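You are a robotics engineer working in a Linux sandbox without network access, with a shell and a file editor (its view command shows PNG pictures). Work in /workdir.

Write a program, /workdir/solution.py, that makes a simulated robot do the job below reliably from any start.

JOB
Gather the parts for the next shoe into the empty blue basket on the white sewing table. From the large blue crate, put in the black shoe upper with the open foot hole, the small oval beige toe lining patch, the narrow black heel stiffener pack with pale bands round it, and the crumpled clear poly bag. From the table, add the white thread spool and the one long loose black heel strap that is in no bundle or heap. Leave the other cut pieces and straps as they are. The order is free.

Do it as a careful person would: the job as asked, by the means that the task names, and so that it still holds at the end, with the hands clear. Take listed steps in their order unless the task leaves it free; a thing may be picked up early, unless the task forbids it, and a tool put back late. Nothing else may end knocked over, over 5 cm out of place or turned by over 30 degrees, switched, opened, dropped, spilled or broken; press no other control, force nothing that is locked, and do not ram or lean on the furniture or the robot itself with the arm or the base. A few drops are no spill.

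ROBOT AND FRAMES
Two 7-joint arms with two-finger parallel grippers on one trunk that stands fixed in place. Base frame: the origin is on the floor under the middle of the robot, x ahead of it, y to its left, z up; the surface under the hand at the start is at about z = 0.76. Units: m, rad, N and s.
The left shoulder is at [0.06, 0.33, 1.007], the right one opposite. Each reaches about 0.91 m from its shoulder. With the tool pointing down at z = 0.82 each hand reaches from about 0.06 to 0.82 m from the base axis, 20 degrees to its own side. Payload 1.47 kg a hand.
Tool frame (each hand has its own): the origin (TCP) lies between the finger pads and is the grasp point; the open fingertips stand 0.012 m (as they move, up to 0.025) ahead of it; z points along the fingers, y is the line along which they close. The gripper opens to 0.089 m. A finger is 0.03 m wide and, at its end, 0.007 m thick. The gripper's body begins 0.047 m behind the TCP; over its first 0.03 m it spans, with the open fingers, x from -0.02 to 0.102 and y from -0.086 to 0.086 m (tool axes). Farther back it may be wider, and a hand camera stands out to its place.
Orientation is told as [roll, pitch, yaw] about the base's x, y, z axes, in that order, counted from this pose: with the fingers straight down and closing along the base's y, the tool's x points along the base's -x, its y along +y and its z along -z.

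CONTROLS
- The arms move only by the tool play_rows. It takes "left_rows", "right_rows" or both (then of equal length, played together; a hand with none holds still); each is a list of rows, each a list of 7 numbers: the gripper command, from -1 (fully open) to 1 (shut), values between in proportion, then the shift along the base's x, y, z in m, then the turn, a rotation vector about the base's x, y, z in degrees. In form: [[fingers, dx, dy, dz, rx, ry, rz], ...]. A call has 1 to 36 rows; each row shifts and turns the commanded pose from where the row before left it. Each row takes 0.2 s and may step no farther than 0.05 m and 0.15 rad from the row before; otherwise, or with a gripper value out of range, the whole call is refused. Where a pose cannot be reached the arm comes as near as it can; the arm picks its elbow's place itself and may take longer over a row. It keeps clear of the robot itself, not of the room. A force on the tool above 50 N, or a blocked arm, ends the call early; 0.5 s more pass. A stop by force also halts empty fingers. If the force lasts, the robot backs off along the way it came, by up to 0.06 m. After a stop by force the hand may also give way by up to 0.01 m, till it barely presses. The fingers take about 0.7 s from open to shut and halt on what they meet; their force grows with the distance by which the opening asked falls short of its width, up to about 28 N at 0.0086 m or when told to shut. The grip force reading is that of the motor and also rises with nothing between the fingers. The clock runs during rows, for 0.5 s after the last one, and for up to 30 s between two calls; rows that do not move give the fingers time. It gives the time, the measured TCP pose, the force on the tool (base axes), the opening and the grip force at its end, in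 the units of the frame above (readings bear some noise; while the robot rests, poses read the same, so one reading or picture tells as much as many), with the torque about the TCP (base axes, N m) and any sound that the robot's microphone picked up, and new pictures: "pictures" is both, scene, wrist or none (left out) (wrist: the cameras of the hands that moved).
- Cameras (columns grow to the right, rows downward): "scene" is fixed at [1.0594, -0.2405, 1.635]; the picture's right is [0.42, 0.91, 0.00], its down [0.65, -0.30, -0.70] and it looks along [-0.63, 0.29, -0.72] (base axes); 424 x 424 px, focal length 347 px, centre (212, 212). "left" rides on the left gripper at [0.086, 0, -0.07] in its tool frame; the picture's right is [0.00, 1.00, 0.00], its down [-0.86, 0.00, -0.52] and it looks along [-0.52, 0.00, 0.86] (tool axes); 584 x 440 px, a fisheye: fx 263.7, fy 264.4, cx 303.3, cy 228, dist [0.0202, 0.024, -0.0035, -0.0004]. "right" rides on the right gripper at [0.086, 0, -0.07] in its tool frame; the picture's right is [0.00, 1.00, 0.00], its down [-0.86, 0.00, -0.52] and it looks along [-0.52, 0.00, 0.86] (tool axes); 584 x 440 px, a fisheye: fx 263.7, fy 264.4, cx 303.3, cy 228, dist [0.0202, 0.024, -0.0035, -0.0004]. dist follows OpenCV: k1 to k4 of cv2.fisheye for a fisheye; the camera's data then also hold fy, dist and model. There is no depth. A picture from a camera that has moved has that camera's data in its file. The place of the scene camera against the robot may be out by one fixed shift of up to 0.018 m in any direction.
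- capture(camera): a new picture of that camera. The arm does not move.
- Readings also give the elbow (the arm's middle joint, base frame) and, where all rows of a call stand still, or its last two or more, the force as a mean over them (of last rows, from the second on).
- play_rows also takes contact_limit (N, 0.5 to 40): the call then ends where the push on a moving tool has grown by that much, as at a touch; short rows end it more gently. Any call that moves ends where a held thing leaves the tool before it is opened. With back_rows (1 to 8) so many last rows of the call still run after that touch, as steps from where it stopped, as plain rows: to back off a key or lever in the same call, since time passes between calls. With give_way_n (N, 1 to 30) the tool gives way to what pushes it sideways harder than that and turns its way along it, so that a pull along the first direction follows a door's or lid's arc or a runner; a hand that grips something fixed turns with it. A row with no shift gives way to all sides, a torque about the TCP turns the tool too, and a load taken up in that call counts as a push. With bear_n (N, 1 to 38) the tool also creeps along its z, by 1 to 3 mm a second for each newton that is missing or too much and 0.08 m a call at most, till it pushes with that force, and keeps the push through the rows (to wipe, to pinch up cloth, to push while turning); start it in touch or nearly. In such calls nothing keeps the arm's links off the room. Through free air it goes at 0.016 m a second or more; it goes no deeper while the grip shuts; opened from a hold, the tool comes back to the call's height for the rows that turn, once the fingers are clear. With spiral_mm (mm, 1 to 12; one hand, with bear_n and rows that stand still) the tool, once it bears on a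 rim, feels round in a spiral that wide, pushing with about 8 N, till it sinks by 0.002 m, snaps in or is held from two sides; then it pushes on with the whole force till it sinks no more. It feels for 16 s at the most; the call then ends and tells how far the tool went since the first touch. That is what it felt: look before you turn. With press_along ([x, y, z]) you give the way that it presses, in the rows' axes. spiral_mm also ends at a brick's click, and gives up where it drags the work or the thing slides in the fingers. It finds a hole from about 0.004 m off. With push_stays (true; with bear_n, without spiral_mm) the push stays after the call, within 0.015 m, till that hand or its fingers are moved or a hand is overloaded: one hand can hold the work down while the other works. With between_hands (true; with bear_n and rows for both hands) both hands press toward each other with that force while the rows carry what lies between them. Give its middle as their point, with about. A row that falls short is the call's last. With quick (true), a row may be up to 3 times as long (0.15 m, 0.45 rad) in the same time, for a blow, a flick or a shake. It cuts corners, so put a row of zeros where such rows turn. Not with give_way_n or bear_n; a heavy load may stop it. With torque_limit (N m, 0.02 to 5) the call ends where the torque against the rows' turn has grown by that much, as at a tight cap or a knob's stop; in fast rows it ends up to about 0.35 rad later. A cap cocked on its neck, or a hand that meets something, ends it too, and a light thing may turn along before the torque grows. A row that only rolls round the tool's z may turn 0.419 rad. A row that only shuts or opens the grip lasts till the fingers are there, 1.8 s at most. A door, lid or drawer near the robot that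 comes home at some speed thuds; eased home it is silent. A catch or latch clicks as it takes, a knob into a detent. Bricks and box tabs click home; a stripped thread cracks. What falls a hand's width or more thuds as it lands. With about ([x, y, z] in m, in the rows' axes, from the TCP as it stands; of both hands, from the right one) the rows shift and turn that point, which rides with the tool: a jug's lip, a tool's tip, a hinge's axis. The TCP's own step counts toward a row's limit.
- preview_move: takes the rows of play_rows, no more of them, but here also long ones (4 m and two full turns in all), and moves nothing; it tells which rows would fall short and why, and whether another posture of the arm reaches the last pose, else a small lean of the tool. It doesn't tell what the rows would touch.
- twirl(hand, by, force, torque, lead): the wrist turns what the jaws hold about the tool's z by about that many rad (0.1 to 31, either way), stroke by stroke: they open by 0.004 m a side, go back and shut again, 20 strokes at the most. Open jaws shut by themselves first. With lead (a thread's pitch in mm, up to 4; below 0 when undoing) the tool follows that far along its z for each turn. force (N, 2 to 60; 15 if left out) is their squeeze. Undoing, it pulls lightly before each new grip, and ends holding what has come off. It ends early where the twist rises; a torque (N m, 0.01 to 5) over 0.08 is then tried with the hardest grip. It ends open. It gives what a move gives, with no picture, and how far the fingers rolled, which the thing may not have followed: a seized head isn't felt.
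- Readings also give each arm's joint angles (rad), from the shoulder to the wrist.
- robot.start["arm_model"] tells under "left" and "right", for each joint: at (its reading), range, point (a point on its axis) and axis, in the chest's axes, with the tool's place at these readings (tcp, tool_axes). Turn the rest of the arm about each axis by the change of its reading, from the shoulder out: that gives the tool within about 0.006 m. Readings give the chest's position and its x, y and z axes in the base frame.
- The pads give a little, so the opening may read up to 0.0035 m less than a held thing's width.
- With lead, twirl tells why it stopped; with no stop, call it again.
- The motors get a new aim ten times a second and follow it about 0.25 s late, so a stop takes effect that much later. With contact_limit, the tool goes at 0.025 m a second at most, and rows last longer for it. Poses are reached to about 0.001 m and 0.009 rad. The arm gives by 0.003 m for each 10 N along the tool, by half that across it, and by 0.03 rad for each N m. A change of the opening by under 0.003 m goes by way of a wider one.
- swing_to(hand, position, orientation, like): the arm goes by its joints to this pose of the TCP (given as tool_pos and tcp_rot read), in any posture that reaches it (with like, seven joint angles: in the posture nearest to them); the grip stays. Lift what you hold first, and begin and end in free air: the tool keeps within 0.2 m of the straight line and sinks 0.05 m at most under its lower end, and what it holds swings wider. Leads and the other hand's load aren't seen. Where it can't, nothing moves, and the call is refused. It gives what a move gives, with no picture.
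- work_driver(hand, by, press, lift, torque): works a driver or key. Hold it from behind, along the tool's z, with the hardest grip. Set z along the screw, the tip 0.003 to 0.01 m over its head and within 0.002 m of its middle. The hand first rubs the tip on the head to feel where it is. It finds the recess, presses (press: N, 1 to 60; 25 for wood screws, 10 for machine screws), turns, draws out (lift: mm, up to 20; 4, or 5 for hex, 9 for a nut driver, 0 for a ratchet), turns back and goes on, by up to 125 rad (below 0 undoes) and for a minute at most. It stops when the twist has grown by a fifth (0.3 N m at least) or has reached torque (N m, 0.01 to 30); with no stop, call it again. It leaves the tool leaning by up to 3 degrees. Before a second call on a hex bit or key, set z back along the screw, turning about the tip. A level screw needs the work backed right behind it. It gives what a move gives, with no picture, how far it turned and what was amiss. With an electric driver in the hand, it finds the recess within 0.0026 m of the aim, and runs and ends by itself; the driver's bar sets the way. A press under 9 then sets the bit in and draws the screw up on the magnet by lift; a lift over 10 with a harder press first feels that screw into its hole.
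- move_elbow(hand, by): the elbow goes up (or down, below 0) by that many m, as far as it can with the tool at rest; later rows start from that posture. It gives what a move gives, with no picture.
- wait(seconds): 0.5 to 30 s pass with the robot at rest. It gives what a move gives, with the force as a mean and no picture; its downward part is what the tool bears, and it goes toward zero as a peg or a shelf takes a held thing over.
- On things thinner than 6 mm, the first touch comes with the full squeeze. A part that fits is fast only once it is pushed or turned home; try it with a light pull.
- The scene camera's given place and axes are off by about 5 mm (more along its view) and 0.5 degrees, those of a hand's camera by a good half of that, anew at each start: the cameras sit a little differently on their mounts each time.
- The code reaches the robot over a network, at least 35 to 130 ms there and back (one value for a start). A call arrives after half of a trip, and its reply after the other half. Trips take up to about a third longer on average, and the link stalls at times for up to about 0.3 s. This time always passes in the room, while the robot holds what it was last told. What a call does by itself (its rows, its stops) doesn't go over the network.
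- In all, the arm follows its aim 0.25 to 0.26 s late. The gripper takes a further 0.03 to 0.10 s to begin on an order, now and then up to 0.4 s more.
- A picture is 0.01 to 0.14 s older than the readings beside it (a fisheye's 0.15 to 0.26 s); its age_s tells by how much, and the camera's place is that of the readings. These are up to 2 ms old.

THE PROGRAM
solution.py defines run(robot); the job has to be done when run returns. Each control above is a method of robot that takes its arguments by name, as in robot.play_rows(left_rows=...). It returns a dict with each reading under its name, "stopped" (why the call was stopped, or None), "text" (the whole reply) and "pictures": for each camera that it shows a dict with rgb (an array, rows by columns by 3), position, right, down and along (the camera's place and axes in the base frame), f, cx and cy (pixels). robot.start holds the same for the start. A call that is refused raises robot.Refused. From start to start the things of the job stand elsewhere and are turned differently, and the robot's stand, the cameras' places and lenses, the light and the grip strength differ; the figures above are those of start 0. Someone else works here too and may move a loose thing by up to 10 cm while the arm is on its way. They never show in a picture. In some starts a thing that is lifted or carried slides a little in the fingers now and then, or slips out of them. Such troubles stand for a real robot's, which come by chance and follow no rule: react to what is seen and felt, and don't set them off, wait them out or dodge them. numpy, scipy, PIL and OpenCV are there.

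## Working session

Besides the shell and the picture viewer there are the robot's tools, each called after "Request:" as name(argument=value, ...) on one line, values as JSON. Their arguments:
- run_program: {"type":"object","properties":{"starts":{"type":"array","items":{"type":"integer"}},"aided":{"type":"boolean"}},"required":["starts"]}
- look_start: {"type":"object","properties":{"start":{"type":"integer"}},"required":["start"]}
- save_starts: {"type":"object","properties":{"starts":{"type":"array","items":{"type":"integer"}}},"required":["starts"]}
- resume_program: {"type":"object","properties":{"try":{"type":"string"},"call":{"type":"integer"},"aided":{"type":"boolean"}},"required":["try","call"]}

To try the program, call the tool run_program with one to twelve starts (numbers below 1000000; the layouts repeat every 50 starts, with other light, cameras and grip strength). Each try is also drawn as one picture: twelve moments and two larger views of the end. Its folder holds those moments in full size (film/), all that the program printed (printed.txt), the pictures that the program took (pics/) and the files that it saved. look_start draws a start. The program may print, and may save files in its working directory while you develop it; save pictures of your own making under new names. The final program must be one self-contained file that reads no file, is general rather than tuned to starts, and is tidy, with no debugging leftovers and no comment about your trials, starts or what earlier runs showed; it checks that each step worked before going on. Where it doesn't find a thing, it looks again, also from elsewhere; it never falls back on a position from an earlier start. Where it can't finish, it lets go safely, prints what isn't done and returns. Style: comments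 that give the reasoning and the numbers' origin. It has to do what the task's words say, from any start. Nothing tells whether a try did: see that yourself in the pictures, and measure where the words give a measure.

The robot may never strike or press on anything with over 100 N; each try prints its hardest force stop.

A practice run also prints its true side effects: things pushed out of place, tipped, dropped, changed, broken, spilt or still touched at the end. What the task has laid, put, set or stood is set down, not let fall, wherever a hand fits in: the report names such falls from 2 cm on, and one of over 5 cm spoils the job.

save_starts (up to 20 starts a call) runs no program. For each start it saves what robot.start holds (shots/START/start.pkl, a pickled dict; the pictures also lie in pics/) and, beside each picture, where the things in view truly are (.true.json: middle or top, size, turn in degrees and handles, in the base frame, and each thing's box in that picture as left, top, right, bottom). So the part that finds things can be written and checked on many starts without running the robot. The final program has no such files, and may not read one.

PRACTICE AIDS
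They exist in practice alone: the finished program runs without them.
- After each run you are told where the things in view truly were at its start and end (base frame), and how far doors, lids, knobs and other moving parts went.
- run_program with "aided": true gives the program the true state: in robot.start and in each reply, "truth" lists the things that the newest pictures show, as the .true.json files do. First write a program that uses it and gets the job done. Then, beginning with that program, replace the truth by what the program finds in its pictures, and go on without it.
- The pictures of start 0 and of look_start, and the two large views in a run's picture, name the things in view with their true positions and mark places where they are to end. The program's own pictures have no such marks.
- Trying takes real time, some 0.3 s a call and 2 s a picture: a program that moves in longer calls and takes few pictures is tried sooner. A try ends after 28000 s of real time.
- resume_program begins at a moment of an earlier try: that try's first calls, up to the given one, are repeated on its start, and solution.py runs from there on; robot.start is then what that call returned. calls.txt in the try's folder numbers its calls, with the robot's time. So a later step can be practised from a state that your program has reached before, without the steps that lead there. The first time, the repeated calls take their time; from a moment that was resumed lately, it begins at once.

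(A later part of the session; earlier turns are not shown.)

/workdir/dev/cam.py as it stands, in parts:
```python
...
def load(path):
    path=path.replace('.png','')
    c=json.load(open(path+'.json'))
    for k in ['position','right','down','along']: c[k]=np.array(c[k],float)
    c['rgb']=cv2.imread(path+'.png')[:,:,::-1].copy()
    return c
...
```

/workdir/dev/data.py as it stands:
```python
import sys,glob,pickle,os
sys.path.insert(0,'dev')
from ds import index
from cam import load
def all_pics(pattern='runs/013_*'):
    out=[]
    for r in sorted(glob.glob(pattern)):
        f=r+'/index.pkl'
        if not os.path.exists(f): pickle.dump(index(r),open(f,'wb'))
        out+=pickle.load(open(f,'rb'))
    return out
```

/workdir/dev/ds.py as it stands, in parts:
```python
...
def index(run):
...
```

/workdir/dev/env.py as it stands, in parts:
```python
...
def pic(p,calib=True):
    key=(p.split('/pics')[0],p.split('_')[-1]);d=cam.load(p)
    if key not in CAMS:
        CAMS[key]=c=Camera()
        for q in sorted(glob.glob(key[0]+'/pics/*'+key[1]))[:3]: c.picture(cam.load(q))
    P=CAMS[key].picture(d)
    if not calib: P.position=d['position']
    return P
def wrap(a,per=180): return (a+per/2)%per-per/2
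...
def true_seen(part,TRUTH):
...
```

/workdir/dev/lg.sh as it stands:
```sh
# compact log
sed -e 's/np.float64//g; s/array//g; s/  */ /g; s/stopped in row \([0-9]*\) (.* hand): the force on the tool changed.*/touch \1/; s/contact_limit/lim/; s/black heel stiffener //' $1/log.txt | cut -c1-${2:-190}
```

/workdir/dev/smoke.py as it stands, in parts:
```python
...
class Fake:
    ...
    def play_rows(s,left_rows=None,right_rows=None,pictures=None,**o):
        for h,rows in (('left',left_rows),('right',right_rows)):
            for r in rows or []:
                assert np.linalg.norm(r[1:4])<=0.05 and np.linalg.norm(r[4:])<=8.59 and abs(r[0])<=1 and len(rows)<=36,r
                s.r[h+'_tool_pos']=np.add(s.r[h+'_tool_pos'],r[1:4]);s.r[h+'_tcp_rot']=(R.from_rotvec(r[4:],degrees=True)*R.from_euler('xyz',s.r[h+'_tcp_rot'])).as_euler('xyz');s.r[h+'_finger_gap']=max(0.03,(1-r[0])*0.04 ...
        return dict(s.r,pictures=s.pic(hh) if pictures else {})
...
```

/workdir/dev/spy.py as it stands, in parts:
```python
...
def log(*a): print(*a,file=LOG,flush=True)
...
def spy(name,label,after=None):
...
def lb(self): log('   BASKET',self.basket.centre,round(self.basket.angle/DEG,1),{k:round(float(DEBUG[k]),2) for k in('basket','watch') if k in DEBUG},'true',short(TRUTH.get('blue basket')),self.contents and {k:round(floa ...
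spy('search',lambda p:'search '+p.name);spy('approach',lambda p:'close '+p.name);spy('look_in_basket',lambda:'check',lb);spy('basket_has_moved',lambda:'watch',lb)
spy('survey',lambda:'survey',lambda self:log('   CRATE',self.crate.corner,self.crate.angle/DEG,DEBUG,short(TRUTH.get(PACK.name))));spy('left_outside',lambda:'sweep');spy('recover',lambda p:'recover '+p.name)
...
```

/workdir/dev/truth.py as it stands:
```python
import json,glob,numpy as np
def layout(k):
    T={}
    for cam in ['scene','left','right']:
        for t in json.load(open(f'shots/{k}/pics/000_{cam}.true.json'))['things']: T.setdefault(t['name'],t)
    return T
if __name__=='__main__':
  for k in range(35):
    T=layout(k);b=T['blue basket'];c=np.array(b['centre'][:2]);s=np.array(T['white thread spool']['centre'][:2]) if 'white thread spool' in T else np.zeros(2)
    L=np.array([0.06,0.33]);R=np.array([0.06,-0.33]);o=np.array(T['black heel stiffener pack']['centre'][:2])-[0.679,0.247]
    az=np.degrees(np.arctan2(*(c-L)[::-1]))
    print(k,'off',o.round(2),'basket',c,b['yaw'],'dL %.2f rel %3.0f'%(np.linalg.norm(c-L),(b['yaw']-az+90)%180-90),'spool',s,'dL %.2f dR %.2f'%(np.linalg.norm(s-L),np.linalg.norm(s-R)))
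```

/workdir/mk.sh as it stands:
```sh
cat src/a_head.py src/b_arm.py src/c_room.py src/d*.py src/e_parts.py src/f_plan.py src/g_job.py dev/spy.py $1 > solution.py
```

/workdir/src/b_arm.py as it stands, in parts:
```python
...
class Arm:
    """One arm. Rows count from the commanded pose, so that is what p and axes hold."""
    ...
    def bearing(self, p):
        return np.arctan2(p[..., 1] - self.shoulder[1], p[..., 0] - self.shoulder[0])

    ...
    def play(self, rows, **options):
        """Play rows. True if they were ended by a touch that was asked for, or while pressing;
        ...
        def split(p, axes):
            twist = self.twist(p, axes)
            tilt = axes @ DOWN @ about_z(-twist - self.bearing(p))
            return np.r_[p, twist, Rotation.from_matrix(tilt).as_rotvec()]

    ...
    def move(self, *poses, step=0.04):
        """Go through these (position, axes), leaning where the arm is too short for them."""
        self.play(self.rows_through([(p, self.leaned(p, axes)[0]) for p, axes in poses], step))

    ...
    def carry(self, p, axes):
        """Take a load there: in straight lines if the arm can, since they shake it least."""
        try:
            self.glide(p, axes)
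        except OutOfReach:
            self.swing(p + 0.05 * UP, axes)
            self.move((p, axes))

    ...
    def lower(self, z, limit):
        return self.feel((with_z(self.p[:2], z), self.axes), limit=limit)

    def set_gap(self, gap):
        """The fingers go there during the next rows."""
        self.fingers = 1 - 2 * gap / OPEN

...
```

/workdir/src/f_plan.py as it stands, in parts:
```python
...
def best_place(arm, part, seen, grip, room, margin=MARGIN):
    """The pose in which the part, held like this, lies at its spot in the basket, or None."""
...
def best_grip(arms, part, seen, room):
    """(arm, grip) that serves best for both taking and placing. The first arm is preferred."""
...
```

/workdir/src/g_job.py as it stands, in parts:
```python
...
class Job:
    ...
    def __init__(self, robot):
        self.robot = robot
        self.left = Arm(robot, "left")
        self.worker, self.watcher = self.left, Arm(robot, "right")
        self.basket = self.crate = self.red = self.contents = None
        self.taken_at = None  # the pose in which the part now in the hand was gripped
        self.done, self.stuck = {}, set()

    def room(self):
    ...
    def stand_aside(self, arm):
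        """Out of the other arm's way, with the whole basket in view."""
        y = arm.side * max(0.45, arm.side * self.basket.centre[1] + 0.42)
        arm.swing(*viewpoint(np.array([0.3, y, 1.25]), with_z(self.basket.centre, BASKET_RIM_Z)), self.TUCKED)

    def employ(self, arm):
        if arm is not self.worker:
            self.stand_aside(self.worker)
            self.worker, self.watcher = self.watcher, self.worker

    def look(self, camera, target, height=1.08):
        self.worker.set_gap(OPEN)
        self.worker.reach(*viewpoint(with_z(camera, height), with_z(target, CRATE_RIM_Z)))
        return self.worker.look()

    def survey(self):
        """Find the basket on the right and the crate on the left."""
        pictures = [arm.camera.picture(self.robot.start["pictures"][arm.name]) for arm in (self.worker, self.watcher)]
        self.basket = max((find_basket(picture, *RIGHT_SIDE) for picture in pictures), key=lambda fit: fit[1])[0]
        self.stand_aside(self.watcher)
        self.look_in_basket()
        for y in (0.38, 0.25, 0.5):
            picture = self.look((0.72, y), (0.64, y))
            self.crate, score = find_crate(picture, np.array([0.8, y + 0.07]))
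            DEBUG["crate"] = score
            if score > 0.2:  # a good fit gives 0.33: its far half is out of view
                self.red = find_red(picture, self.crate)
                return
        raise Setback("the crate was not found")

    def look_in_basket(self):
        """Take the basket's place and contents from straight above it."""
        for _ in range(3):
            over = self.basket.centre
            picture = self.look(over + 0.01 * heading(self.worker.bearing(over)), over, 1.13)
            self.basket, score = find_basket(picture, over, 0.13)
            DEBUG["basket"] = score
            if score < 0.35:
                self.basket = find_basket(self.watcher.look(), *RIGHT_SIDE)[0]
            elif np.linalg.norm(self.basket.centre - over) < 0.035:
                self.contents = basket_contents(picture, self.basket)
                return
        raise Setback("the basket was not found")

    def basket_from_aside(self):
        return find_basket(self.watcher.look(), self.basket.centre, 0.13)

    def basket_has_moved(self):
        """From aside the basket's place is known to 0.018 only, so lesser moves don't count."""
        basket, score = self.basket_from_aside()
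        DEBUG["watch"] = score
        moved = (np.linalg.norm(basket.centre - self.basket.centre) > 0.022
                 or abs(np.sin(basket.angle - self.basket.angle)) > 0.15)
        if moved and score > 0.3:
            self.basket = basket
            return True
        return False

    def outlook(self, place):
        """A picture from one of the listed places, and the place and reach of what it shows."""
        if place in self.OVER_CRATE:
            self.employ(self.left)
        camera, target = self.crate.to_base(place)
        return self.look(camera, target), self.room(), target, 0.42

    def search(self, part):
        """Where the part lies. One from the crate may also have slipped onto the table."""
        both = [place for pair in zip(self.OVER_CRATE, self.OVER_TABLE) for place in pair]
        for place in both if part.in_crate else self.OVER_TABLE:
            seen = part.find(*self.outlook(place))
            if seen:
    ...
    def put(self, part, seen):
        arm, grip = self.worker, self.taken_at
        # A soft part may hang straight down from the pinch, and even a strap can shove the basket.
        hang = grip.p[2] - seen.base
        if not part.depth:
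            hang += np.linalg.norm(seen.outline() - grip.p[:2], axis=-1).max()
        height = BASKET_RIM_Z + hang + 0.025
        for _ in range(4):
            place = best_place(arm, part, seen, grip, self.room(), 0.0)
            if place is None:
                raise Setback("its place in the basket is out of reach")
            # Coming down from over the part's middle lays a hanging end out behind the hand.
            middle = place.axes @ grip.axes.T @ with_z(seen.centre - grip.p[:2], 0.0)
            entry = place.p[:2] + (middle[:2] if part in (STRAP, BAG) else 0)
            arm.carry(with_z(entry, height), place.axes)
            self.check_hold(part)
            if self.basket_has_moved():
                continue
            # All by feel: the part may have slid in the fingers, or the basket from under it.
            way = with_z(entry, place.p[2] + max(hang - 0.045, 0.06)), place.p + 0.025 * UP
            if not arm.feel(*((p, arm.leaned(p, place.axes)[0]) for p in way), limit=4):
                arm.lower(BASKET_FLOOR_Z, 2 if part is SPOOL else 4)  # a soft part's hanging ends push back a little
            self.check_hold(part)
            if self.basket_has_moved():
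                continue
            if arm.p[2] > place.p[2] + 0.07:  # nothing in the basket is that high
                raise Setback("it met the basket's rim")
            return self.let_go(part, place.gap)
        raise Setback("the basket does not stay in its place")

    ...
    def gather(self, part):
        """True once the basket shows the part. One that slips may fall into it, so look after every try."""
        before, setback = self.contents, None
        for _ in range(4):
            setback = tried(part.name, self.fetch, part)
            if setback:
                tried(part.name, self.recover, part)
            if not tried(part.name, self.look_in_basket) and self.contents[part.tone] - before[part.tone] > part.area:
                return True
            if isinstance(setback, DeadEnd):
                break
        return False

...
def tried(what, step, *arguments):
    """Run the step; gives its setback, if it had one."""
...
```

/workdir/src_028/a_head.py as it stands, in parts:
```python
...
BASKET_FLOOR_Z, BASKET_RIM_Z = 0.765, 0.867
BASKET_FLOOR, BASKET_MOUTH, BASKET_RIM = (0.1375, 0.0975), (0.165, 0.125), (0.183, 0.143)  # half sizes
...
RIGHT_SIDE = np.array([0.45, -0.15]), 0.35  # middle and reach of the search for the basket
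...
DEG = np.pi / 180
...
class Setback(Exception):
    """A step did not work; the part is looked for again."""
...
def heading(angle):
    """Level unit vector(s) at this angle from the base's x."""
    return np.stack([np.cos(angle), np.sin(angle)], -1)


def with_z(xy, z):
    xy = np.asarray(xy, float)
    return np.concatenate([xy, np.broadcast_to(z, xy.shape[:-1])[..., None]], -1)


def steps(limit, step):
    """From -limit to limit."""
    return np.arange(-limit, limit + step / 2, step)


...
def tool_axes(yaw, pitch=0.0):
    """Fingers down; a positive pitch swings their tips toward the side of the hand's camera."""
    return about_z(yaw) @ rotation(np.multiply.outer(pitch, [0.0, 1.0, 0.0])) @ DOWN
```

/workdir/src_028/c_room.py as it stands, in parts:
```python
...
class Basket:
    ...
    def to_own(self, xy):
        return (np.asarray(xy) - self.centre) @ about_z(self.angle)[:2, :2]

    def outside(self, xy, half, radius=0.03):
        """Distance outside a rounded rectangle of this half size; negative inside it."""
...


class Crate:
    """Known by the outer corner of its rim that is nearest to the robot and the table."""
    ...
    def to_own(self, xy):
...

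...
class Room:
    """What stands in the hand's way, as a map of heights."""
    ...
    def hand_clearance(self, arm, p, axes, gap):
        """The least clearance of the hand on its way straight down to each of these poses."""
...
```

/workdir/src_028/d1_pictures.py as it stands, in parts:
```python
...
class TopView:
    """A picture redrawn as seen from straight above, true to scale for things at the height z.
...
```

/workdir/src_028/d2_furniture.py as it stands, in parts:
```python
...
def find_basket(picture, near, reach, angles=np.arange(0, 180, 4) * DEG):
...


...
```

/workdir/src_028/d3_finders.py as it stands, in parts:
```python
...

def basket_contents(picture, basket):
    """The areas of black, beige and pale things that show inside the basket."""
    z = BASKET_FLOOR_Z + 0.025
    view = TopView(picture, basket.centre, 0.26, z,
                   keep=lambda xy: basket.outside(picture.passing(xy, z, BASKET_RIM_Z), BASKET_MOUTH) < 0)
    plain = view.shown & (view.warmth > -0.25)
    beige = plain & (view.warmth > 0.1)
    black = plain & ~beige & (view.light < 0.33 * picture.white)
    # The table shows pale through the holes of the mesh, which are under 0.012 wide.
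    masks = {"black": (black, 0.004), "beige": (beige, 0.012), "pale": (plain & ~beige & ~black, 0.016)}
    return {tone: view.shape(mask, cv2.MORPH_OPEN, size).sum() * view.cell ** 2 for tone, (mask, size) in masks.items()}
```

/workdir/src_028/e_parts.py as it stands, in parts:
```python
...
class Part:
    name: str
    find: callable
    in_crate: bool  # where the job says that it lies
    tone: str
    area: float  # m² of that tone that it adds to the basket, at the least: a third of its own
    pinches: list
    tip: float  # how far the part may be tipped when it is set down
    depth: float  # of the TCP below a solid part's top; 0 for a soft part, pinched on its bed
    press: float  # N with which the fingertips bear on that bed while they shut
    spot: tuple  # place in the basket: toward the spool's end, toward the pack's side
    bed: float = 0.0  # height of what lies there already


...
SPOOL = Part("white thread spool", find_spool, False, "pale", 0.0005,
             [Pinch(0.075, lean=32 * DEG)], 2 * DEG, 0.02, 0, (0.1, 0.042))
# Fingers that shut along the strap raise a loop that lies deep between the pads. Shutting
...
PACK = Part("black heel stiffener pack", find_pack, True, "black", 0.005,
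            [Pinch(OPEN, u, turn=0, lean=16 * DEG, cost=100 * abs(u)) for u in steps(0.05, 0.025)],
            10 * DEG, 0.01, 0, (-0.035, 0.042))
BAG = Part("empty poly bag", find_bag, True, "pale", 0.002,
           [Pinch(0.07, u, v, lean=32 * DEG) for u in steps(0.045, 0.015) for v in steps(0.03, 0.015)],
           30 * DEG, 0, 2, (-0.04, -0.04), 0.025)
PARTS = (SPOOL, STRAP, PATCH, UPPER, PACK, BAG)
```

View /workdir/viz/m.png

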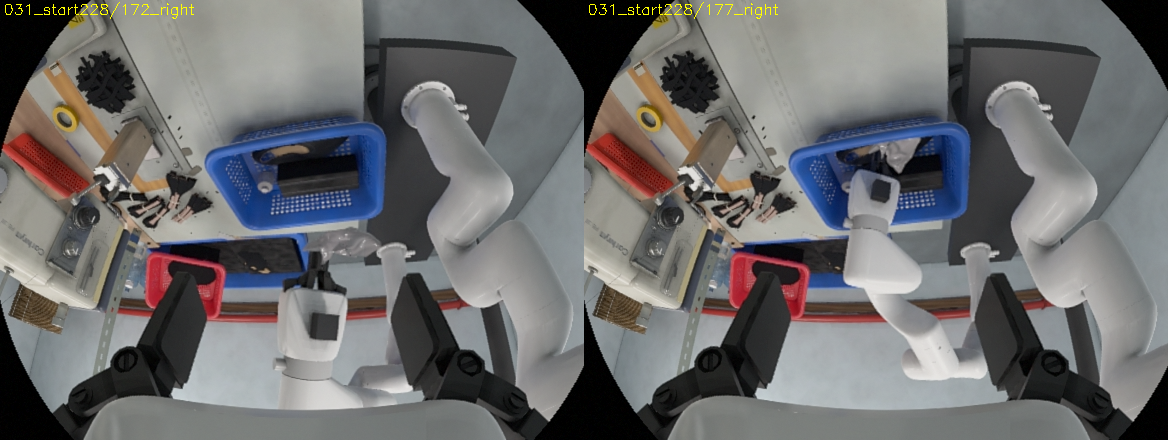

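```bash
cd /workdir && cat > dev/t10.py <<'EOF'
exec(open('dev/env.py').read())
import re
np.set_printoptions(precision=0,suppress=True,linewidth=220)
for r in sorted(glob.glob('runs/031_*')):
    P=sorted(glob.glob(r+'/pics/*.png'));L=[json.loads(l) for l in open(r+'/truth.jsonl')]
    tops=[np.array(list(map(float,m))) for m in re.findall(r'BASKET \[\s*(\S+)\s+(\S+?)\s*\] (\S+) \{.basket',open(r+'/log.txt').read())]
    top=tops[0];out=[]
    for p,l in zip(P,L):
        if l['label']=='watch':
            b,s=find_basket(pic(p),top[:2],0.13);out.append('%s%d,%d,%d'%('' if 'right' in p else 'L',*((b.centre-top[:2])*1000),wrap(b.angle/DEG-top[2])))
    print(r[-3:],top[:2]*1000,' '.join(out),'| top drift',(tops[-1]-top)[:2]*1000)
EOF
python3 dev/t10.py
```

```text
211 [ 375. -234.] -1,2,0 -1,1,0 -1,2,0 -1,0,0 -1,0,0 -1,0,0 -1,2,0 -1,1,0 -1,3,0 -1,8,0 -1,7,0 -1,6,0 | top drift [-1.  5.]
212 [359. -70.] 0,5,0 1,6,0 1,3,0 0,0,0 1,3,0 1,1,-1 1,3,0 1,3,0 2,5,0 2,7,0 1,4,0 1,6,0 | top drift [-1. -0.]
213 [ 375. -239.] -3,0,0 -3,0,0 -3,0,0 -3,0,0 -3,0,0 -3,0,0 -3,0,0 -3,0,0 -3,-1,0 -3,0,0 -3,0,0 -3,0,0 | top drift [0. 0.]
216 [ 331. -113.] 5,13,0 6,15,0 4,9,0 4,7,0 4,9,0 4,7,0 4,10,0 4,9,0 5,12,0 6,14,0 4,9,0 5,12,0 | top drift [-0. -1.]
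217 [ 365. -248.] -1,0,0 -2,0,0 -2,0,0 -2,-1,0 -2,0,0 -2,-1,0 -2,0,0 -2,-1,0 -2,-1,0 -2,-1,0 -2,0,0 -2,-1,0 | top drift [-1.  1.]
219 [338. -66.] 2,8,0 1,8,0 2,9,0 2,8,0 1,9,0 1,8,0 1,10,0 2,8,0 2,11,0 2,10,0 2,9,0 1,9,0 | top drift [-1.  1.]
220 [346. -23.] 1,10,0 1,22,0 1,12,0 2,20,0 1,11,0 2,11,0 1,11,0 1,10,0 2,13,0 2,11,0 2,14,0 2,14,0 2,13,0 1,11,0 | top drift [ 0. -1.]
223 [ 327. -141.] 3,12,0 3,12,0 2,9,1 2,8,0 2,8,0 2,7,0 2,10,1 2,10,0 3,13,0 3,12,0 2,10,1 3,11,0 | top drift [-0.  1.]
228 [ 360. -212.] -1,0,0 -1,0,0 -1,0,0 0,0,0 -1,0,0 -1,0,0 0,0,0 0,0,0 0,0,0 -1,0,0 0,0,0 0,0,0 | top drift [-1. -1.]
231 [ 372. -275.] -1,0,0 -1,0,0 -1,0,0 0,0,0 -1,0,0 0,0,0 -1,0,0 0,0,0 -1,0,0 -1,0,0 -1,0,0 -1,0,0 | top drift [ 0. -0.]
```

```bash
cd /workdir && cat > solution.py <<'EOF'
import numpy as np
from PIL import Image
def run(robot):
    n=[0]
    def go(rows,pic=True,**k):
        o=robot.play_rows(left_rows=rows,**k,**({'pictures':'wrist'} if pic else {}))
        print(np.round(o['left_tool_pos'],4),o['left_force'],o['left_finger_gap'],o['left_grip_force'],o['stopped'])
        if pic: robot.capture(camera='right')
        return o
    f=1-2*0.06/0.089;Z=[0]*6
    go([[f]+Z]*4)
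    go([[f,0,0,0.0125,0,0,0]]*6+[[f]+Z])
    go([[-1,0,0,0.025,0,0,0]]*4+[[-1]+Z])
    go([[1]+Z]*4)
EOF
```

```text
(no output)
```

Request:
resume_program(try="031_start228", call=144)

```text
start 228: the program ran to its end; ended at 329 s after 8 calls; force stops 0; side effects: none; picture: runs/032_start228/film.png
truly, at the start (base frame, m): shoe upper middle [0.536, 0.454, 0.674]; blue basket middle [0.359, -0.213, 0.813], turned -176.0 degrees; toe lining patch middle [0.648, 0.244, 0.719]; black heel stiffener pack middle [0.679, 0.247, 0.689], turned -90.0 degrees; empty poly bag middle [0.78, 0.33, 0.676]; white thread spool middle [0.588, -0.038, 0.786], turned 90.0 degrees; long loose heel strap middle [0.616, -0.004, 0.761]; eye guard middle [0.674, -0.362, 0.988], turned to 0.0 degrees (shut 0.0, open 80.0); pre-tension knob middle [0.654, -0.427, 1.115], turned to 0.0 degrees (shut -60.0, open 60.0); thread tension knob middle [0.651, -0.428, 1.062], turned to 0.0 degrees (shut -60.0, open 60.0); needle bar middle [0.722, -0.362, 1.016], slid to 0.0 (shut 0.0, open 0.032); presser bar middle [0.738, -0.354, 0.994], slid to -0.0 (shut 0.0, open 0.013); presser lifter middle [0.633, -0.458, 1.034], turned to -0.0 degrees (shut 0.0, open 60.0); presser roller middle [0.722, -0.356, 0.944], turned to 0.0 degrees (shut 0.0, open 360.0)
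truly, at the end (base frame, m): shoe upper middle [0.371, -0.252, 0.777]; blue basket middle [0.359, -0.213, 0.813], turned -176.0 degrees; toe lining patch middle [0.368, -0.266, 0.769]; black heel stiffener pack middle [0.317, -0.168, 0.795], turned -86.0 degrees; empty poly bag middle [0.319, -0.25, 0.804]; white thread spool middle [0.457, -0.167, 0.79], turned -50.0 degrees; long loose heel strap middle [0.293, -0.266, 0.768]; eye guard middle [0.674, -0.362, 0.988], turned to 0.0 degrees (shut 0.0, open 80.0); presser lifter middle [0.633, -0.458, 1.034], turned to -0.0 degrees (shut 0.0, open 60.0); strap snippet middle [0.631, -0.33, 0.761]; thread tension knob middle [0.651, -0.428, 1.062], turned to 0.0 degrees (shut -60.0, open 60.0); stitch length dial middle [0.66, -0.57, 1.112], turned to 0.0 degrees (shut -60.0, open 60.0); pre-tension knob middle [0.654, -0.427, 1.115], turned to 0.0 degrees (shut -60.0, open 60.0); strap snippet middle [0.632, -0.389, 0.761]; presser roller middle [0.722, -0.356, 0.944], turned to 0.0 degrees (shut 0.0, open 360.0); strap snippet middle [0.669, -0.357, 0.762]
truly, parts that move: eye guard turns from 0 (shut) to 80 (open) degrees: 0 at the start, 0 to 0 on the way, 0 at the end; pre-tension knob turns from -60 (shut) to 60 (open) degrees: 0 at the start, 0 to 0 on the way, 0 at the end; thread tension knob turns from -60 (shut) to 60 (open) degrees: 0 at the start, 0 to 0 on the way, 0 at the end; needle bar slides from 0 (shut) to 32 (open) mm: 0 at the start, 0 to 0 on the way, 0 at the end; presser bar slides from 0 (shut) to 13 (open) mm: -0 at the start, -0 to -0 on the way, -0 at the end; presser lifter turns from 0 (shut) to 60 (open) degrees: -0 at the start, -0 to -0 on the way, -0 at the end; presser roller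 turns from 0 (shut) to 360 (open) degrees: 0 at the start, 0 to 0 on the way, 0 at the end; stitch length dial turns from -60 (shut) to 60 (open) degrees: 0 at the start, 0 to 0 on the way, 0 at the end
[ 0.3694 -0.2405  0.798 ] [-0.9, -0.3, 0.4] 0.0596 0.0 None
[ 0.3712 -0.2399  0.8747] [0.7, 0.5, -0.6] 0.0596 0.2 None
[ 0.3697 -0.2411  0.9736] [-0.5, 1.8, 0.1] 0.0887 0.1 None
[ 0.3695 -0.2408  0.9732] [-0.1, 0.1, 0.7] 0.0 20.5 None
```

```bash
cd /workdir && cat > solution.py <<'EOF'
import numpy as np
def run(robot):
    def go(rows,pic=True,**k):
        o=robot.play_rows(left_rows=rows,**k,**({'pictures':'wrist'} if pic else {}))
        print(np.round(o['left_tool_pos'],4),o['left_force'],o['left_finger_gap'],o['left_grip_force'],o['stopped'])
        if pic: robot.capture(camera='right')
        return o
    Z=[0]*6
    go([[-1]+Z])
    go([[1]+Z]*4)
EOF
python3 - <<'EOF'
import glob,re
# how often the grip reading on the bag is high at the release
for f in sorted(glob.glob('/workdir/runs/0[123][1378]_*/log.txt')):
    s=open(f).read()
    i=s.rfind('== approach close empty poly bag')
    if i<0: continue
    s=s[i:];s=s[:s.find('== look_in_basket')]
    g=re.findall(r'gap (0\.00\d+) (\S+)',s)
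    print(f.split('/')[3][:12],' '.join(b for a,b in g[:1]+g[-1:]),g[-1][0] if g else '',end=' | ')
EOF
```

```text
018_start100 28.0 28.2 0.0022 | 018_start51 5.8 4.6 0.002 | 018_start54 27.6 28.0 0.0016 | 018_start55 5.9 27.5 0.0017 | 027_start103 7.6 5.6 0.0019 | 027_start111   | 027_start112   | 027_start116   | 027_start117 6.5 5.5 0.0022 | 027_start119 4.9 3.1 0.0028 | 027_start120 20.4 21.1 0.0021 | 027_start123 28.0 28.2 0.0016 | 028_start24 4.0 28.5 0.0017 | 028_start26 19.2 21.8 0.0021 | 028_start27 7.1 2.9 0.0026 | 028_start29 27.8 27.5 0.0015 | 028_start30 4.2 3.0 0.0018 | 028_start32 8.1 7.3 0.002 | 028_start33 27.5 27.8 0.0016 | 028_start34 6.2 5.3 0.0019 | 031_start211 8.3 6.9 0.0021 | 031_start212 4.7 4.0 0.0024 | 031_start213 3.7 24.8 0.002 | 031_start216 5.1 2.9 0.002 | 031_start217 28.0 27.8 0.0021 | 031_start219 8.9 5.8 0.0019 | 031_start220 3.0 27.7 0.0013 | 031_start223 6.4 4.6 0.0023 | 031_start228 4.1 24.6 0.0015 | 031_start231 4.7 2.7 0.0023 | 
```

Request:
resume_program(try="031_start228", call=147)

```text
start 228: the program ran to its end; ended at 329 s after 4 calls; force stops 0; side effects: none; picture: runs/033_start228/film.png
truly, at the start (base frame, m): shoe upper middle [0.536, 0.454, 0.674]; blue basket middle [0.359, -0.213, 0.813], turned -176.0 degrees; toe lining patch middle [0.648, 0.244, 0.719]; black heel stiffener pack middle [0.679, 0.247, 0.689], turned -90.0 degrees; empty poly bag middle [0.78, 0.33, 0.676]; white thread spool middle [0.588, -0.038, 0.786], turned 90.0 degrees; long loose heel strap middle [0.616, -0.004, 0.761]; eye guard middle [0.674, -0.362, 0.988], turned to 0.0 degrees (shut 0.0, open 80.0); pre-tension knob middle [0.654, -0.427, 1.115], turned to 0.0 degrees (shut -60.0, open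 60.0); thread tension knob middle [0.651, -0.428, 1.062], turned to 0.0 degrees (shut -60.0, open 60.0); needle bar middle [0.722, -0.362, 1.016], slid to 0.0 (shut 0.0, open 0.032); presser bar middle [0.738, -0.354, 0.994], slid to -0.0 (shut 0.0, open 0.013); presser lifter middle [0.633, -0.458, 1.034], turned to -0.0 degrees (shut 0.0, open 60.0); presser roller middle [0.722, -0.356, 0.944], turned to 0.0 degrees (shut 0.0, open 360.0)
truly, at the end (base frame, m): shoe upper middle [0.371, -0.252, 0.777]; blue basket middle [0.359, -0.213, 0.813], turned -176.0 degrees; toe lining patch middle [0.368, -0.266, 0.769]; black heel stiffener pack middle [0.317, -0.168, 0.795], turned -86.0 degrees; empty poly bag middle [0.319, -0.25, 0.804]; white thread spool middle [0.457, -0.167, 0.79], turned -50.0 degrees; long loose heel strap middle [0.293, -0.266, 0.768]; eye guard middle [0.674, -0.362, 0.988], turned to 0.0 degrees (shut 0.0, open 80.0); presser lifter middle [0.633, -0.458, 1.034], turned to -0.0 degrees (shut 0.0, open 60.0); thread tension knob middle [0.651, -0.428, 1.062], turned to 0.0 degrees (shut -60.0, open 60.0); pre-tension knob middle [0.654, -0.427, 1.115], turned to 0.0 degrees (shut -60.0, open 60.0); strap snippet middle [0.631, -0.33, 0.761]; stitch length dial middle [0.66, -0.57, 1.112], turned to 0.0 degrees (shut -60.0, open 60.0); strap snippet middle [0.624, -0.354, 0.761]; presser roller middle [0.722, -0.356, 0.944], turned to 0.0 degrees (shut 0.0, open 360.0); strap snippet middle [0.632, -0.389, 0.761]
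truly, parts that move: eye guard turns from 0 (shut) to 80 (open) degrees: 0 at the start, 0 to 0 on the way, 0 at the end; pre-tension knob turns from -60 (shut) to 60 (open) degrees: 0 at the start, 0 to 0 on the way, 0 at the end; thread tension knob turns from -60 (shut) to 60 (open) degrees: 0 at the start, 0 to 0 on the way, 0 at the end; needle bar slides from 0 (shut) to 32 (open) mm: 0 at the start, 0 to 0 on the way, 0 at the end; presser bar slides from 0 (shut) to 13 (open) mm: -0 at the start, -0 to -0 on the way, -0 at the end; presser lifter turns from 0 (shut) to 60 (open) degrees: -0 at the start, -0 to -0 on the way, -0 at the end; presser roller turns from 0 (shut) to 360 (open) degrees: 0 at the start, 0 to 0 on the way, 0 at the end; stitch length dial turns from -60 (shut) to 60 (open) degrees: 0 at the start, 0 to 0 on the way, 0 at the end
[ 0.3693 -0.2408  0.9985] [-0.3, 0.6, 0.2] 0.0889 0.0 None
[ 0.3693 -0.2408  0.9984] [0.6, 0.9, 1.0] 0.0 21.0 None
```

```bash
cd /workdir && python3 - <<'EOF'
import cv2,numpy as np
a=cv2.imread('runs/031_start228/pics/183_left.png')[230:440,110:480]
b=cv2.imread('runs/031_start228/pics/177_right.png')[110:215,205:390]
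c=cv2.imread('runs/031_start228/pics/172_right.png')[205:310,235:420]
g=lambda im,s:cv2.resize((255*(im/255.)**0.7).astype(np.uint8),None,fx=s,fy=s,interpolation=cv2.INTER_CUBIC)
cv2.imwrite('viz/m.png',np.vstack([g(a,3),np.hstack([g(c,3),g(b,3)])]))
EOF
```

```text
(no output)
```

View /workdir/viz/m.png

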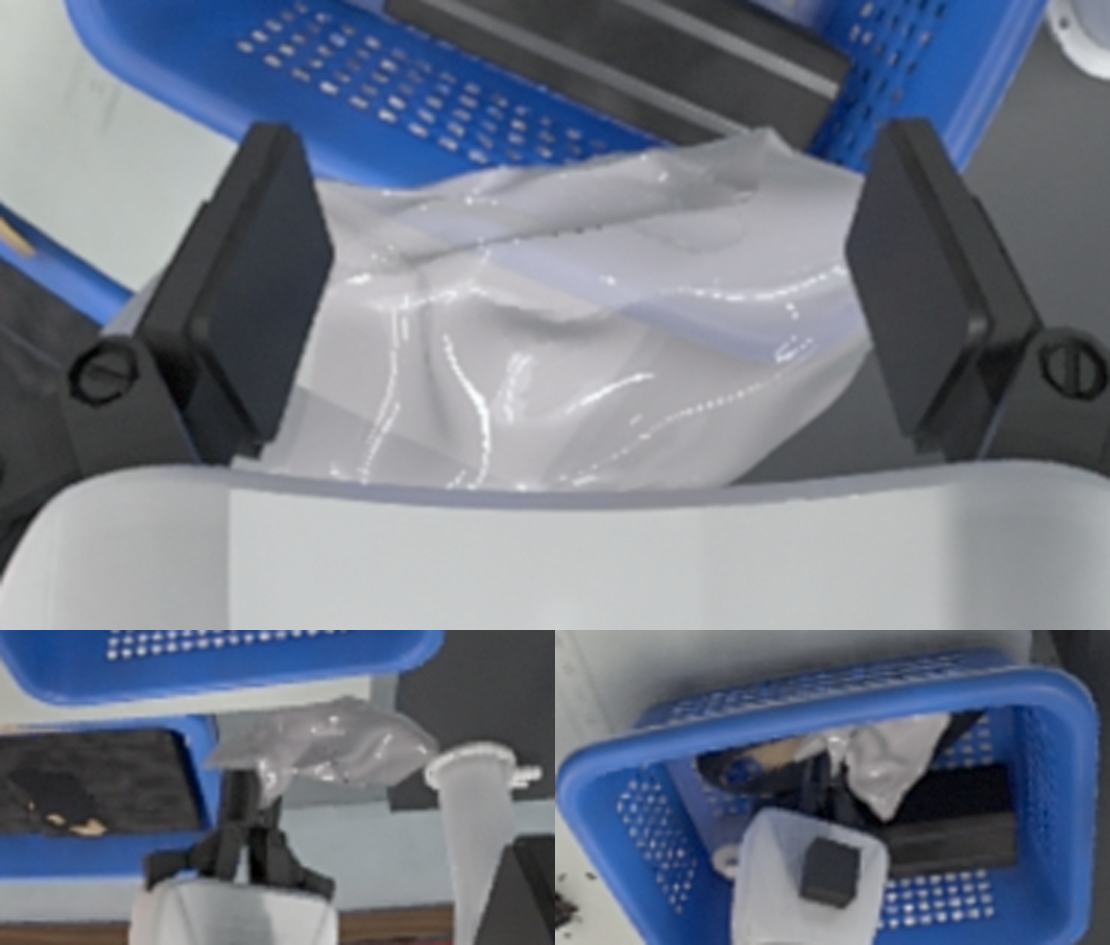

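```bash
cd /workdir && cat > dev/t11.py <<'EOF'
exec(open('dev/env.py').read())
import re
def covered(picture,basket):
    view=TopView(picture,basket.centre,0.24,BASKET_RIM_Z)
    rim=view.shown&(np.abs(basket.outside(view.xy,BASKET_RIM,0.047)+0.011)<0.005)
    return (rim&(view.warmth>-0.2)).sum()*view.cell**2/0.01
for r in sorted(glob.glob('runs/031_*')+glob.glob('runs/028_*')):
    P=sorted(glob.glob(r+'/pics/*.png'));L=[json.loads(l) for l in open(r+'/truth.jsonl')];s=open(r+'/log.txt').read()
    tops=[np.array(list(map(float,m))) for m in re.findall(r'BASKET \[\s*(\S+)\s+(\S+?)\s*\] (\S+) \{.basket',s)]
    top=tops[0];out=[]
    for p,l in zip(P,L):
        if l['label']=='check':
            q=pic(p);b,sc=find_basket(q,top[:2],0.03,top[2]*DEG+steps(8,4)*DEG);out.append('%.3f'%covered(q,b))
    B=Basket(top[:2],top[2]*DEG)
    rel=[(float(g),B.to_own([float(x),float(y)])) for x,y,g in re.findall(r'play \w 4\s+\[\s*(\S+)\s+(\S+)\s+0\.[78]\d*\s*\].*gap (0\.0(?:5[45]|79|80))',s)]
    print(r[-3:],' '.join(out),[(round(abs(o[0]),3),round(abs(o[1]),3)) for g,o in rel if abs(o[0])<0.2 and (g>0.07 or abs(o[0])>0.07)])
EOF
python3 dev/t11.py | sed 's/np.float64//g'
```

```text
t24 0.000 0.001 0.001 0.002 0.000 0.001 0.001 [((0.101), (0.033)), ((0.033), (0.036))]
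t26 0.004 0.004 0.004 0.003 0.003 0.004 0.004 0.004 [((0.1), (0.035)), ((0.177), (0.614)), ((0.035), (0.038))]
t27 0.001 0.001 0.000 0.002 0.001 0.001 0.002 [((0.1), (0.033)), ((0.037), (0.036))]
t29 0.000 0.000 0.000 0.000 0.000 0.000 0.000 0.000 [((0.089), (0.043)), ((0.151), (0.721)), ((0.034), (0.039))]
t30 0.000 0.000 0.000 0.000 0.000 0.000 0.000 0.000 [((0.099), (0.035)), ((0.038), (0.031))]
t32 0.005 0.004 0.004 0.005 0.004 0.004 0.004 0.005 0.004 [((0.033), (0.033))]
t33 0.005 0.004 0.006 0.006 0.005 0.004 0.006 [((0.088), (0.034)), ((0.037), (0.034))]
t34 0.000 0.000 0.000 0.000 0.000 0.000 0.000 [((0.102), (0.035)), ((0.039), (0.035))]
211 0.001 0.000 0.000 0.000 0.000 0.000 0.000 [((0.088), (0.033)), ((0.04), (0.034))]
212 0.000 0.000 0.000 0.000 0.000 0.000 0.000 [((0.1), (0.034)), ((0.037), (0.035))]
213 0.001 0.001 0.001 0.000 0.000 0.000 0.001 [((0.099), (0.036)), ((0.151), (0.744)), ((0.036), (0.038))]
216 0.000 0.000 0.000 0.000 0.000 0.000 0.000 [((0.1), (0.033)), ((0.041), (0.037))]
217 0.000 0.000 0.000 0.000 0.000 0.000 0.000 [((0.088), (0.033)), ((0.037), (0.038))]
219 0.000 0.000 0.000 0.000 0.000 0.000 0.000 [((0.088), (0.033)), ((0.037), (0.033))]
220 0.000 0.001 0.000 0.000 0.000 0.000 0.000 [((0.078), (0.033)), ((0.037), (0.034))]
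223 0.000 0.000 0.000 0.000 0.000 0.000 0.000 [((0.1), (0.034)), ((0.035), (0.035))]
228 0.000 0.000 0.000 0.000 0.000 0.000 0.204 0.000 0.000 [((0.099), (0.04)), ((0.033), (0.036))]
231 0.000 0.000 0.000 0.000 0.000 0.000 0.000 [((0.101), (0.034)), ((0.121), (0.689)), ((0.036), (0.036))]
```

```bash
cd /workdir && python3 - <<'EOF'
def sub(f,a,b):
    s=open(f).read();assert s.count(a)==1,(f,a,s.count(a));open(f,'w').write(s.replace(a,b))
f='src/d3_finders.py'
sub(f,'''def basket_contents(''','''def rim_is_covered(picture, basket):
    """Whether anything hides a stretch of the basket's rim as long as a strap is wide."""
    view = TopView(picture, basket.centre, 0.24, BASKET_RIM_Z)
    band = np.abs(basket.outside(view.xy, BASKET_RIM, 0.047) + 0.011) < 0.005  # the middle 0.01 of the rim
    return (band & view.shown & ~view.blue).sum() * view.cell ** 2 > 0.01 * 0.02


def basket_contents(''')
f='src/e_parts.py'
sub(f,"0.02, 0, (0.1, 0.042))","0.02, 0, (0.106, 0.042))")
sub(f,"(-0.04, -0.04), 0.025)","(-0.04, -0.04), 0.05)")
sub(f,"bed: float = 0.0  # height of what lies there already","bed: float = 0.0  # how high over the floor it is let go; 0 to feel for the floor")
sub(f,'''BAG = Part(''','''# The bag (0.03 thick where it sags) rests on the upper (0.03) while the fingers are still above
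# it. Deeper down they would open into it and could hook it.
BAG = Part(''')
f='src/g_job.py'
sub(f,'''        self.done, self.stuck = {}, set()
''','''        self.side_error = np.zeros(2)  # of the basket's place as the watcher sees it
        self.done, self.stuck = {}, set()
''')
sub(f,'''            self.worker, self.watcher = self.watcher, self.worker
''','''            self.worker, self.watcher = self.watcher, self.worker
            self.note_side_error()
''')
sub(f,'''        self.stand_aside(self.watcher)
        self.look_in_basket()
''','''        self.stand_aside(self.watcher)
        self.take_stock()
''')
s=open(f).read()
a=s.index("    def look_in_basket(self):");b=s.index("    def outlook(")
s=s[:a]+'''    def look_in_basket(self):
        """Take the basket's place from straight above it; gives that picture."""
        for _ in range(3):
            over = self.basket.centre
            picture = self.look(over + 0.01 * heading(self.worker.bearing(over)), over, 1.13)
            self.basket, score = find_basket(picture, over, 0.13)
            DEBUG["basket"] = score
            if score < 0.35:
                self.basket = find_basket(self.watcher.look(), *RIGHT_SIDE)[0]
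            elif np.linalg.norm(self.basket.centre - over) < 0.035:
                return picture
        raise Setback("the basket was not found")

    def take_stock(self):
        """Note what lies in the basket. A soft part that has caught on a finger would seem to
        lie there too, but it also hides the rim, which passes behind the fingers."""
        picture = self.look_in_basket()
        for _ in range(2):
            if rim_is_covered(picture, self.basket):
                self.shake_off()
                picture = self.look_in_basket()
        self.contents = basket_contents(picture, self.basket)
        self.note_side_error()

    def shake_off(self):
        """With the fingertips inside the basket's mouth, 0.025 over the pack."""
        arm, over = self.worker, self.basket.centre
        arm.set_gap(0.02)
        arm.carry(with_z(over, BASKET_RIM_Z + 0.01), tool_axes(arm.bearing(over) + np.pi))
        arm.play([[arm.fingers, 0, 0, dz, 0, 0, 0] for dz in (0.06, 0, -0.06, 0) * 3], quick=True)

    def basket_from_aside(self):
        return find_basket(self.watcher.look(), self.basket.centre, 0.13)

    def note_side_error(self):
        """From aside the basket looks up to 0.02 off its place. More than that is a true move."""
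        error = self.basket_from_aside()[0].centre - self.basket.centre
        self.side_error = error if np.linalg.norm(error) < 0.025 else np.zeros(2)

    def basket_has_moved(self):
        """If so, its new place is noted. A hand inside it shifts the fit by up to 0.012."""
        basket, score = self.basket_from_aside()
        DEBUG["watch"] = score
        basket.centre -= self.side_error
        moved = score > 0.3 and (np.linalg.norm(basket.centre - self.basket.centre) > 0.02
                                 or abs(np.sin(basket.angle - self.basket.angle)) > 0.15)
        if moved:
            self.basket = basket
        return moved

'''+s[b:]
open(f,'w').write(s)
sub(f,'''                arm.lower(BASKET_FLOOR_Z, 2 if part is SPOOL else 4)  # a soft part's hanging ends push back a little
''','''                # A soft part's hanging ends push back a little, and the pack weighs 3.7 N.
                arm.lower(place.p[2] if part.bed else BASKET_FLOOR_Z, 2 if part is SPOOL else 4)
''')
sub(f,"if arm.p[2] > place.p[2] + 0.07:","if arm.p[2] > place.p[2] - part.bed + 0.07:")
sub(f,"not tried(part.name, self.look_in_basket) and","not tried(part.name, self.take_stock) and")
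f='dev/spy.py'
sub(f,"spy('look_in_basket',lambda:'check',lb)","spy('take_stock',lambda:'check',lb);spy('note_side_error',lambda:'side',lambda self:log('   SIDE',self.side_error));spy('shake_off',lambda:'shake')")
EOF
cat dev/plan_test.py
```

```text
import sys,pickle,time,os
sys.path.insert(0,'dev');from truth import layout
os.makedirs('/tmp/pt',exist_ok=True);src=open('solution.py').read();here=os.getcwd();os.chdir('/tmp/pt');exec(src);os.chdir(here)
class Rb: pass
for k in range(35):
    r=Rb();r.start=pickle.load(open(f'shots/{k}/start.pkl','rb'));TRUTH.clear();TRUTH.update(layout(k))
    j=Job(r);j.stand_aside=lambda a:None;j.survey();out=[];t=time.time();room=j.room()
    for part in PARTS:
        if part.name not in TRUTH: out.append('-');continue
        s=true_seen(part)
        try:
            arm,g=best_grip((j.worker,j.watcher),part,s,j.basket,room);p=best_place(arm,part,s,g,j.basket,room)
            f=lambda P:'%2.0f/%2.0f'%(np.degrees(np.arccos(-P.axes[2,2])),1000*min(0.099,room.hand_clearance(arm,P.p[None],P.axes[None],P.gap)[0]))
            out.append('%s %s %s c%.0f'%(arm.name[0],f(g),f(p),g.cost+p.cost))
        except Setback as e: out.append('FAIL'+' '*14)
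    print('%2d'%k,' | '.join(out),'%.1fs'%(time.time()-t))
```

```bash
cd /workdir && cat > dev/plan_test.py <<'EOF'
exec(open('dev/env.py').read())
from truth import layout
class Rb: pass
only=sys.argv[1:] 
for k in range(35):
    r=Rb();r.start=pickle.load(open(f'shots/{k}/start.pkl','rb'));T=layout(k)
    off=np.array(T[PACK.name]['centre'][:2])-[0.679,0.247];b=T['blue basket']
    red=np.array([[0.76,0.3],[0.85,0.17],[1.2,0.3],[1.1,0.6],[0.9,0.55]])+off
    room=Room(Basket(b['centre'][:2],b['yaw']*DEG),Crate(off+(0.41,0.168),0.),red);arms=Arm(r,'left'),Arm(r,'right');out=[]
    for part in PARTS:
        if part.name not in T or (only and not any(o in part.name for o in only)): continue
        s=true_seen(part,T)
        try:
            arm,g=best_grip(arms,part,s,room);p=best_place(arm,part,s,g,room)
            f=lambda P:'%2.0f/%2.0f'%(np.degrees(np.arccos(-P.axes[2,2])),1000*min(0.099,room.hand_clearance(arm,P.p[None],P.axes[None],P.gap)[0]))
            lw=np.array([-1, 1]) * np.sign(room.basket.to_own((0.06, 0.33)))
            out.append('%s %s %s c%.0f %s'%(arm.name[0],f(g),f(p),g.cost+p.cost,(room.basket.to_own(p.p[:2])*lw*1000).round().astype(int)))
        except Setback as e: out.append('FAIL'+' '*14)
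    print('%2d'%k,' | '.join(out),end='\n' if k%2 else '   ||  ')
EOF
python3 dev/plan_test.py spool bag
```

```text
 0 l  8/90  8/16 c4 [94 34] | l 24/26 24/47 c7 [  5 -23]   ||   1 r  0/99  0/11 c4 [106  34] | l 24/14 25/48 c7 [  0 -28]
 2 l  8/46  8/16 c5 [94 34] | l 24/14 24/38 c7 [ -5 -31]   ||   3 l 24/36 24/11 c6 [106  42] | l 24/22 24/33 c7 [  6 -26]
 4 l  8/40  8/12 c4 [106  34] | l 24/22 24/36 c7 [  6 -25]   ||   5 l  8/30  8/12 c4 [106  34] | l 24/22 20/36 c7 [  7 -30]
 6 l  8/56  8/12 c4 [106  34] | l 24/26 24/28 c7 [  8 -33]   ||   7 l  8/79  8/ 8 c4 [106  42] | l 24/17 24/32 c7 [  2 -42]
 8 l  8/86  8/12 c4 [106  34] | l 24/26 24/49 c6 [  4 -21]   ||   9 r  0/36  0/11 c5 [94 34] | l 24/14 28/52 c7 [ -7 -25]
10 l  8/99  8/12 c4 [106  34] | l 24/26 24/36 c7 [  5 -24]   ||  11 l  8/41  8/16 c5 [94 34] | l 24/23 22/48 c7 [  5 -24]
12 l  8/99  8/12 c4 [106  34] | l 24/22 24/32 c7 [  8 -37]   ||  13 l  8/69  8/12 c4 [106  34] | l 24/26 24/36 c6 [  7 -28]
14 l  0/99  0/ 9 c4 [106  34] | l 24/23 24/32 c7 [  8 -38]   ||  15 r  0/99  0/ 8 c5 [106  34] | l 24/17 34/25 c7 [ -1 -24]
16 l  8/52  8/12 c4 [106  34] | l 24/26 24/28 c7 [  8 -33]   ||  17 l  0/99  0/ 8 c5 [106  34] | l 24/26 22/38 c7 [  8 -35]
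18 r  0/99  0/ 9 c4 [106  34] | l 24/17 30/26 c7 [ -1 -24]   ||  19 l  8/84  8/12 c4 [106  34] | l 24/23 24/30 c7 [  8 -40]
20 l  8/36  8/12 c4 [106  34] | l 24/26 24/37 c7 [  5 -23]   ||  21 l 16/90 18/17 c5 [94 34] | l 24/20 17/46 c7 [  7 -29]
22 l  8/28  8/12 c4 [106  34] | l 24/22 24/40 c7 [  7 -29]   ||  23 l  0/52  0/11 c4 [106  34] | l 24/26 24/32 c7 [  7 -30]
24 l  8/33  8/ 8 c4 [106  42] | l 24/26 24/43 c6 [  5 -24]   ||  25 r  8/99  8/ 8 c5 [106  34] | l 24/13 25/41 c7 [ -7 -23]
26 l  8/28  8/12 c4 [106  34] | l 24/26 24/40 c6 [  7 -28]   ||  27 l  8/99  8/12 c4 [106  34] | l 24/23 24/42 c7 [  7 -28]
28 l  8/40  8/12 c4 [106  34] | l 24/26 24/36 c6 [  8 -34]   ||  29 l  0/36  0/12 c4 [106  34] | l 24/26 24/36 c6 [  7 -31]
30 l  8/98  8/11 c4 [106  34] | l 24/26 24/32 c7 [  7 -29]   ||  31 l  8/99  8/ 8 c5 [106  34] | l 24/14 24/52 c7 [ -8 -23]
32 l  8/99  8/17 c4 [94 34] | l 24/22 24/26 c7 [  8 -41]   ||  33 l 16/99 18/17 c5 [94 42] | l 24/13 23/31 c7 [-10 -19]
34 l  8/60  8/12 c4 [106  34] | l 24/23 23/38 c7 [  8 -32]   ||  
```

```bash
cd /workdir && cat > dev/inject.py <<'EOF'


# ======== temporary: makes the remembered basket wrong, as if it had been moved, and forces one shake
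put_=Job.put;RNG=np.random.default_rng(5);gather_=Job.gather
def put(self,part,seen):
    a=RNG.uniform(0,6.28);self.basket=Basket(self.basket.centre+RNG.uniform(0.03,0.09)*heading(a),self.basket.angle+RNG.uniform(-0.25,0.25));log('   INJECT',self.basket.centre)
    put_(self,part,seen)
    if part is BAG: self.look_in_basket();self.shake_off()
Job.put=put
EOF
sh mk.sh dev/inject.py && timeout 500 python3 dev/smoke.py runs/031_start212 2>&1 | tail -4
```

```text
  File "/workdir/dev/smoke.py", line 19, in play_rows
    assert np.linalg.norm(r[1:4])<=0.05 and np.linalg.norm(r[4:])<=8.59 and abs(r[0])<=1 and len(rows)<=36,r
           ^^^^^^^^^^^^^^^^^^^^^^^^^^^^^^^^^^^^^^^^^^^^^^^^^^^^^^^^^^^^^^^^^^^^^^^^^^^^^^^^^^^^^^^^^^^^^^^
AssertionError: [0.550561797752809, 0.0, 0.0, 0.06, 0.0, 0.0, 0.0]
```

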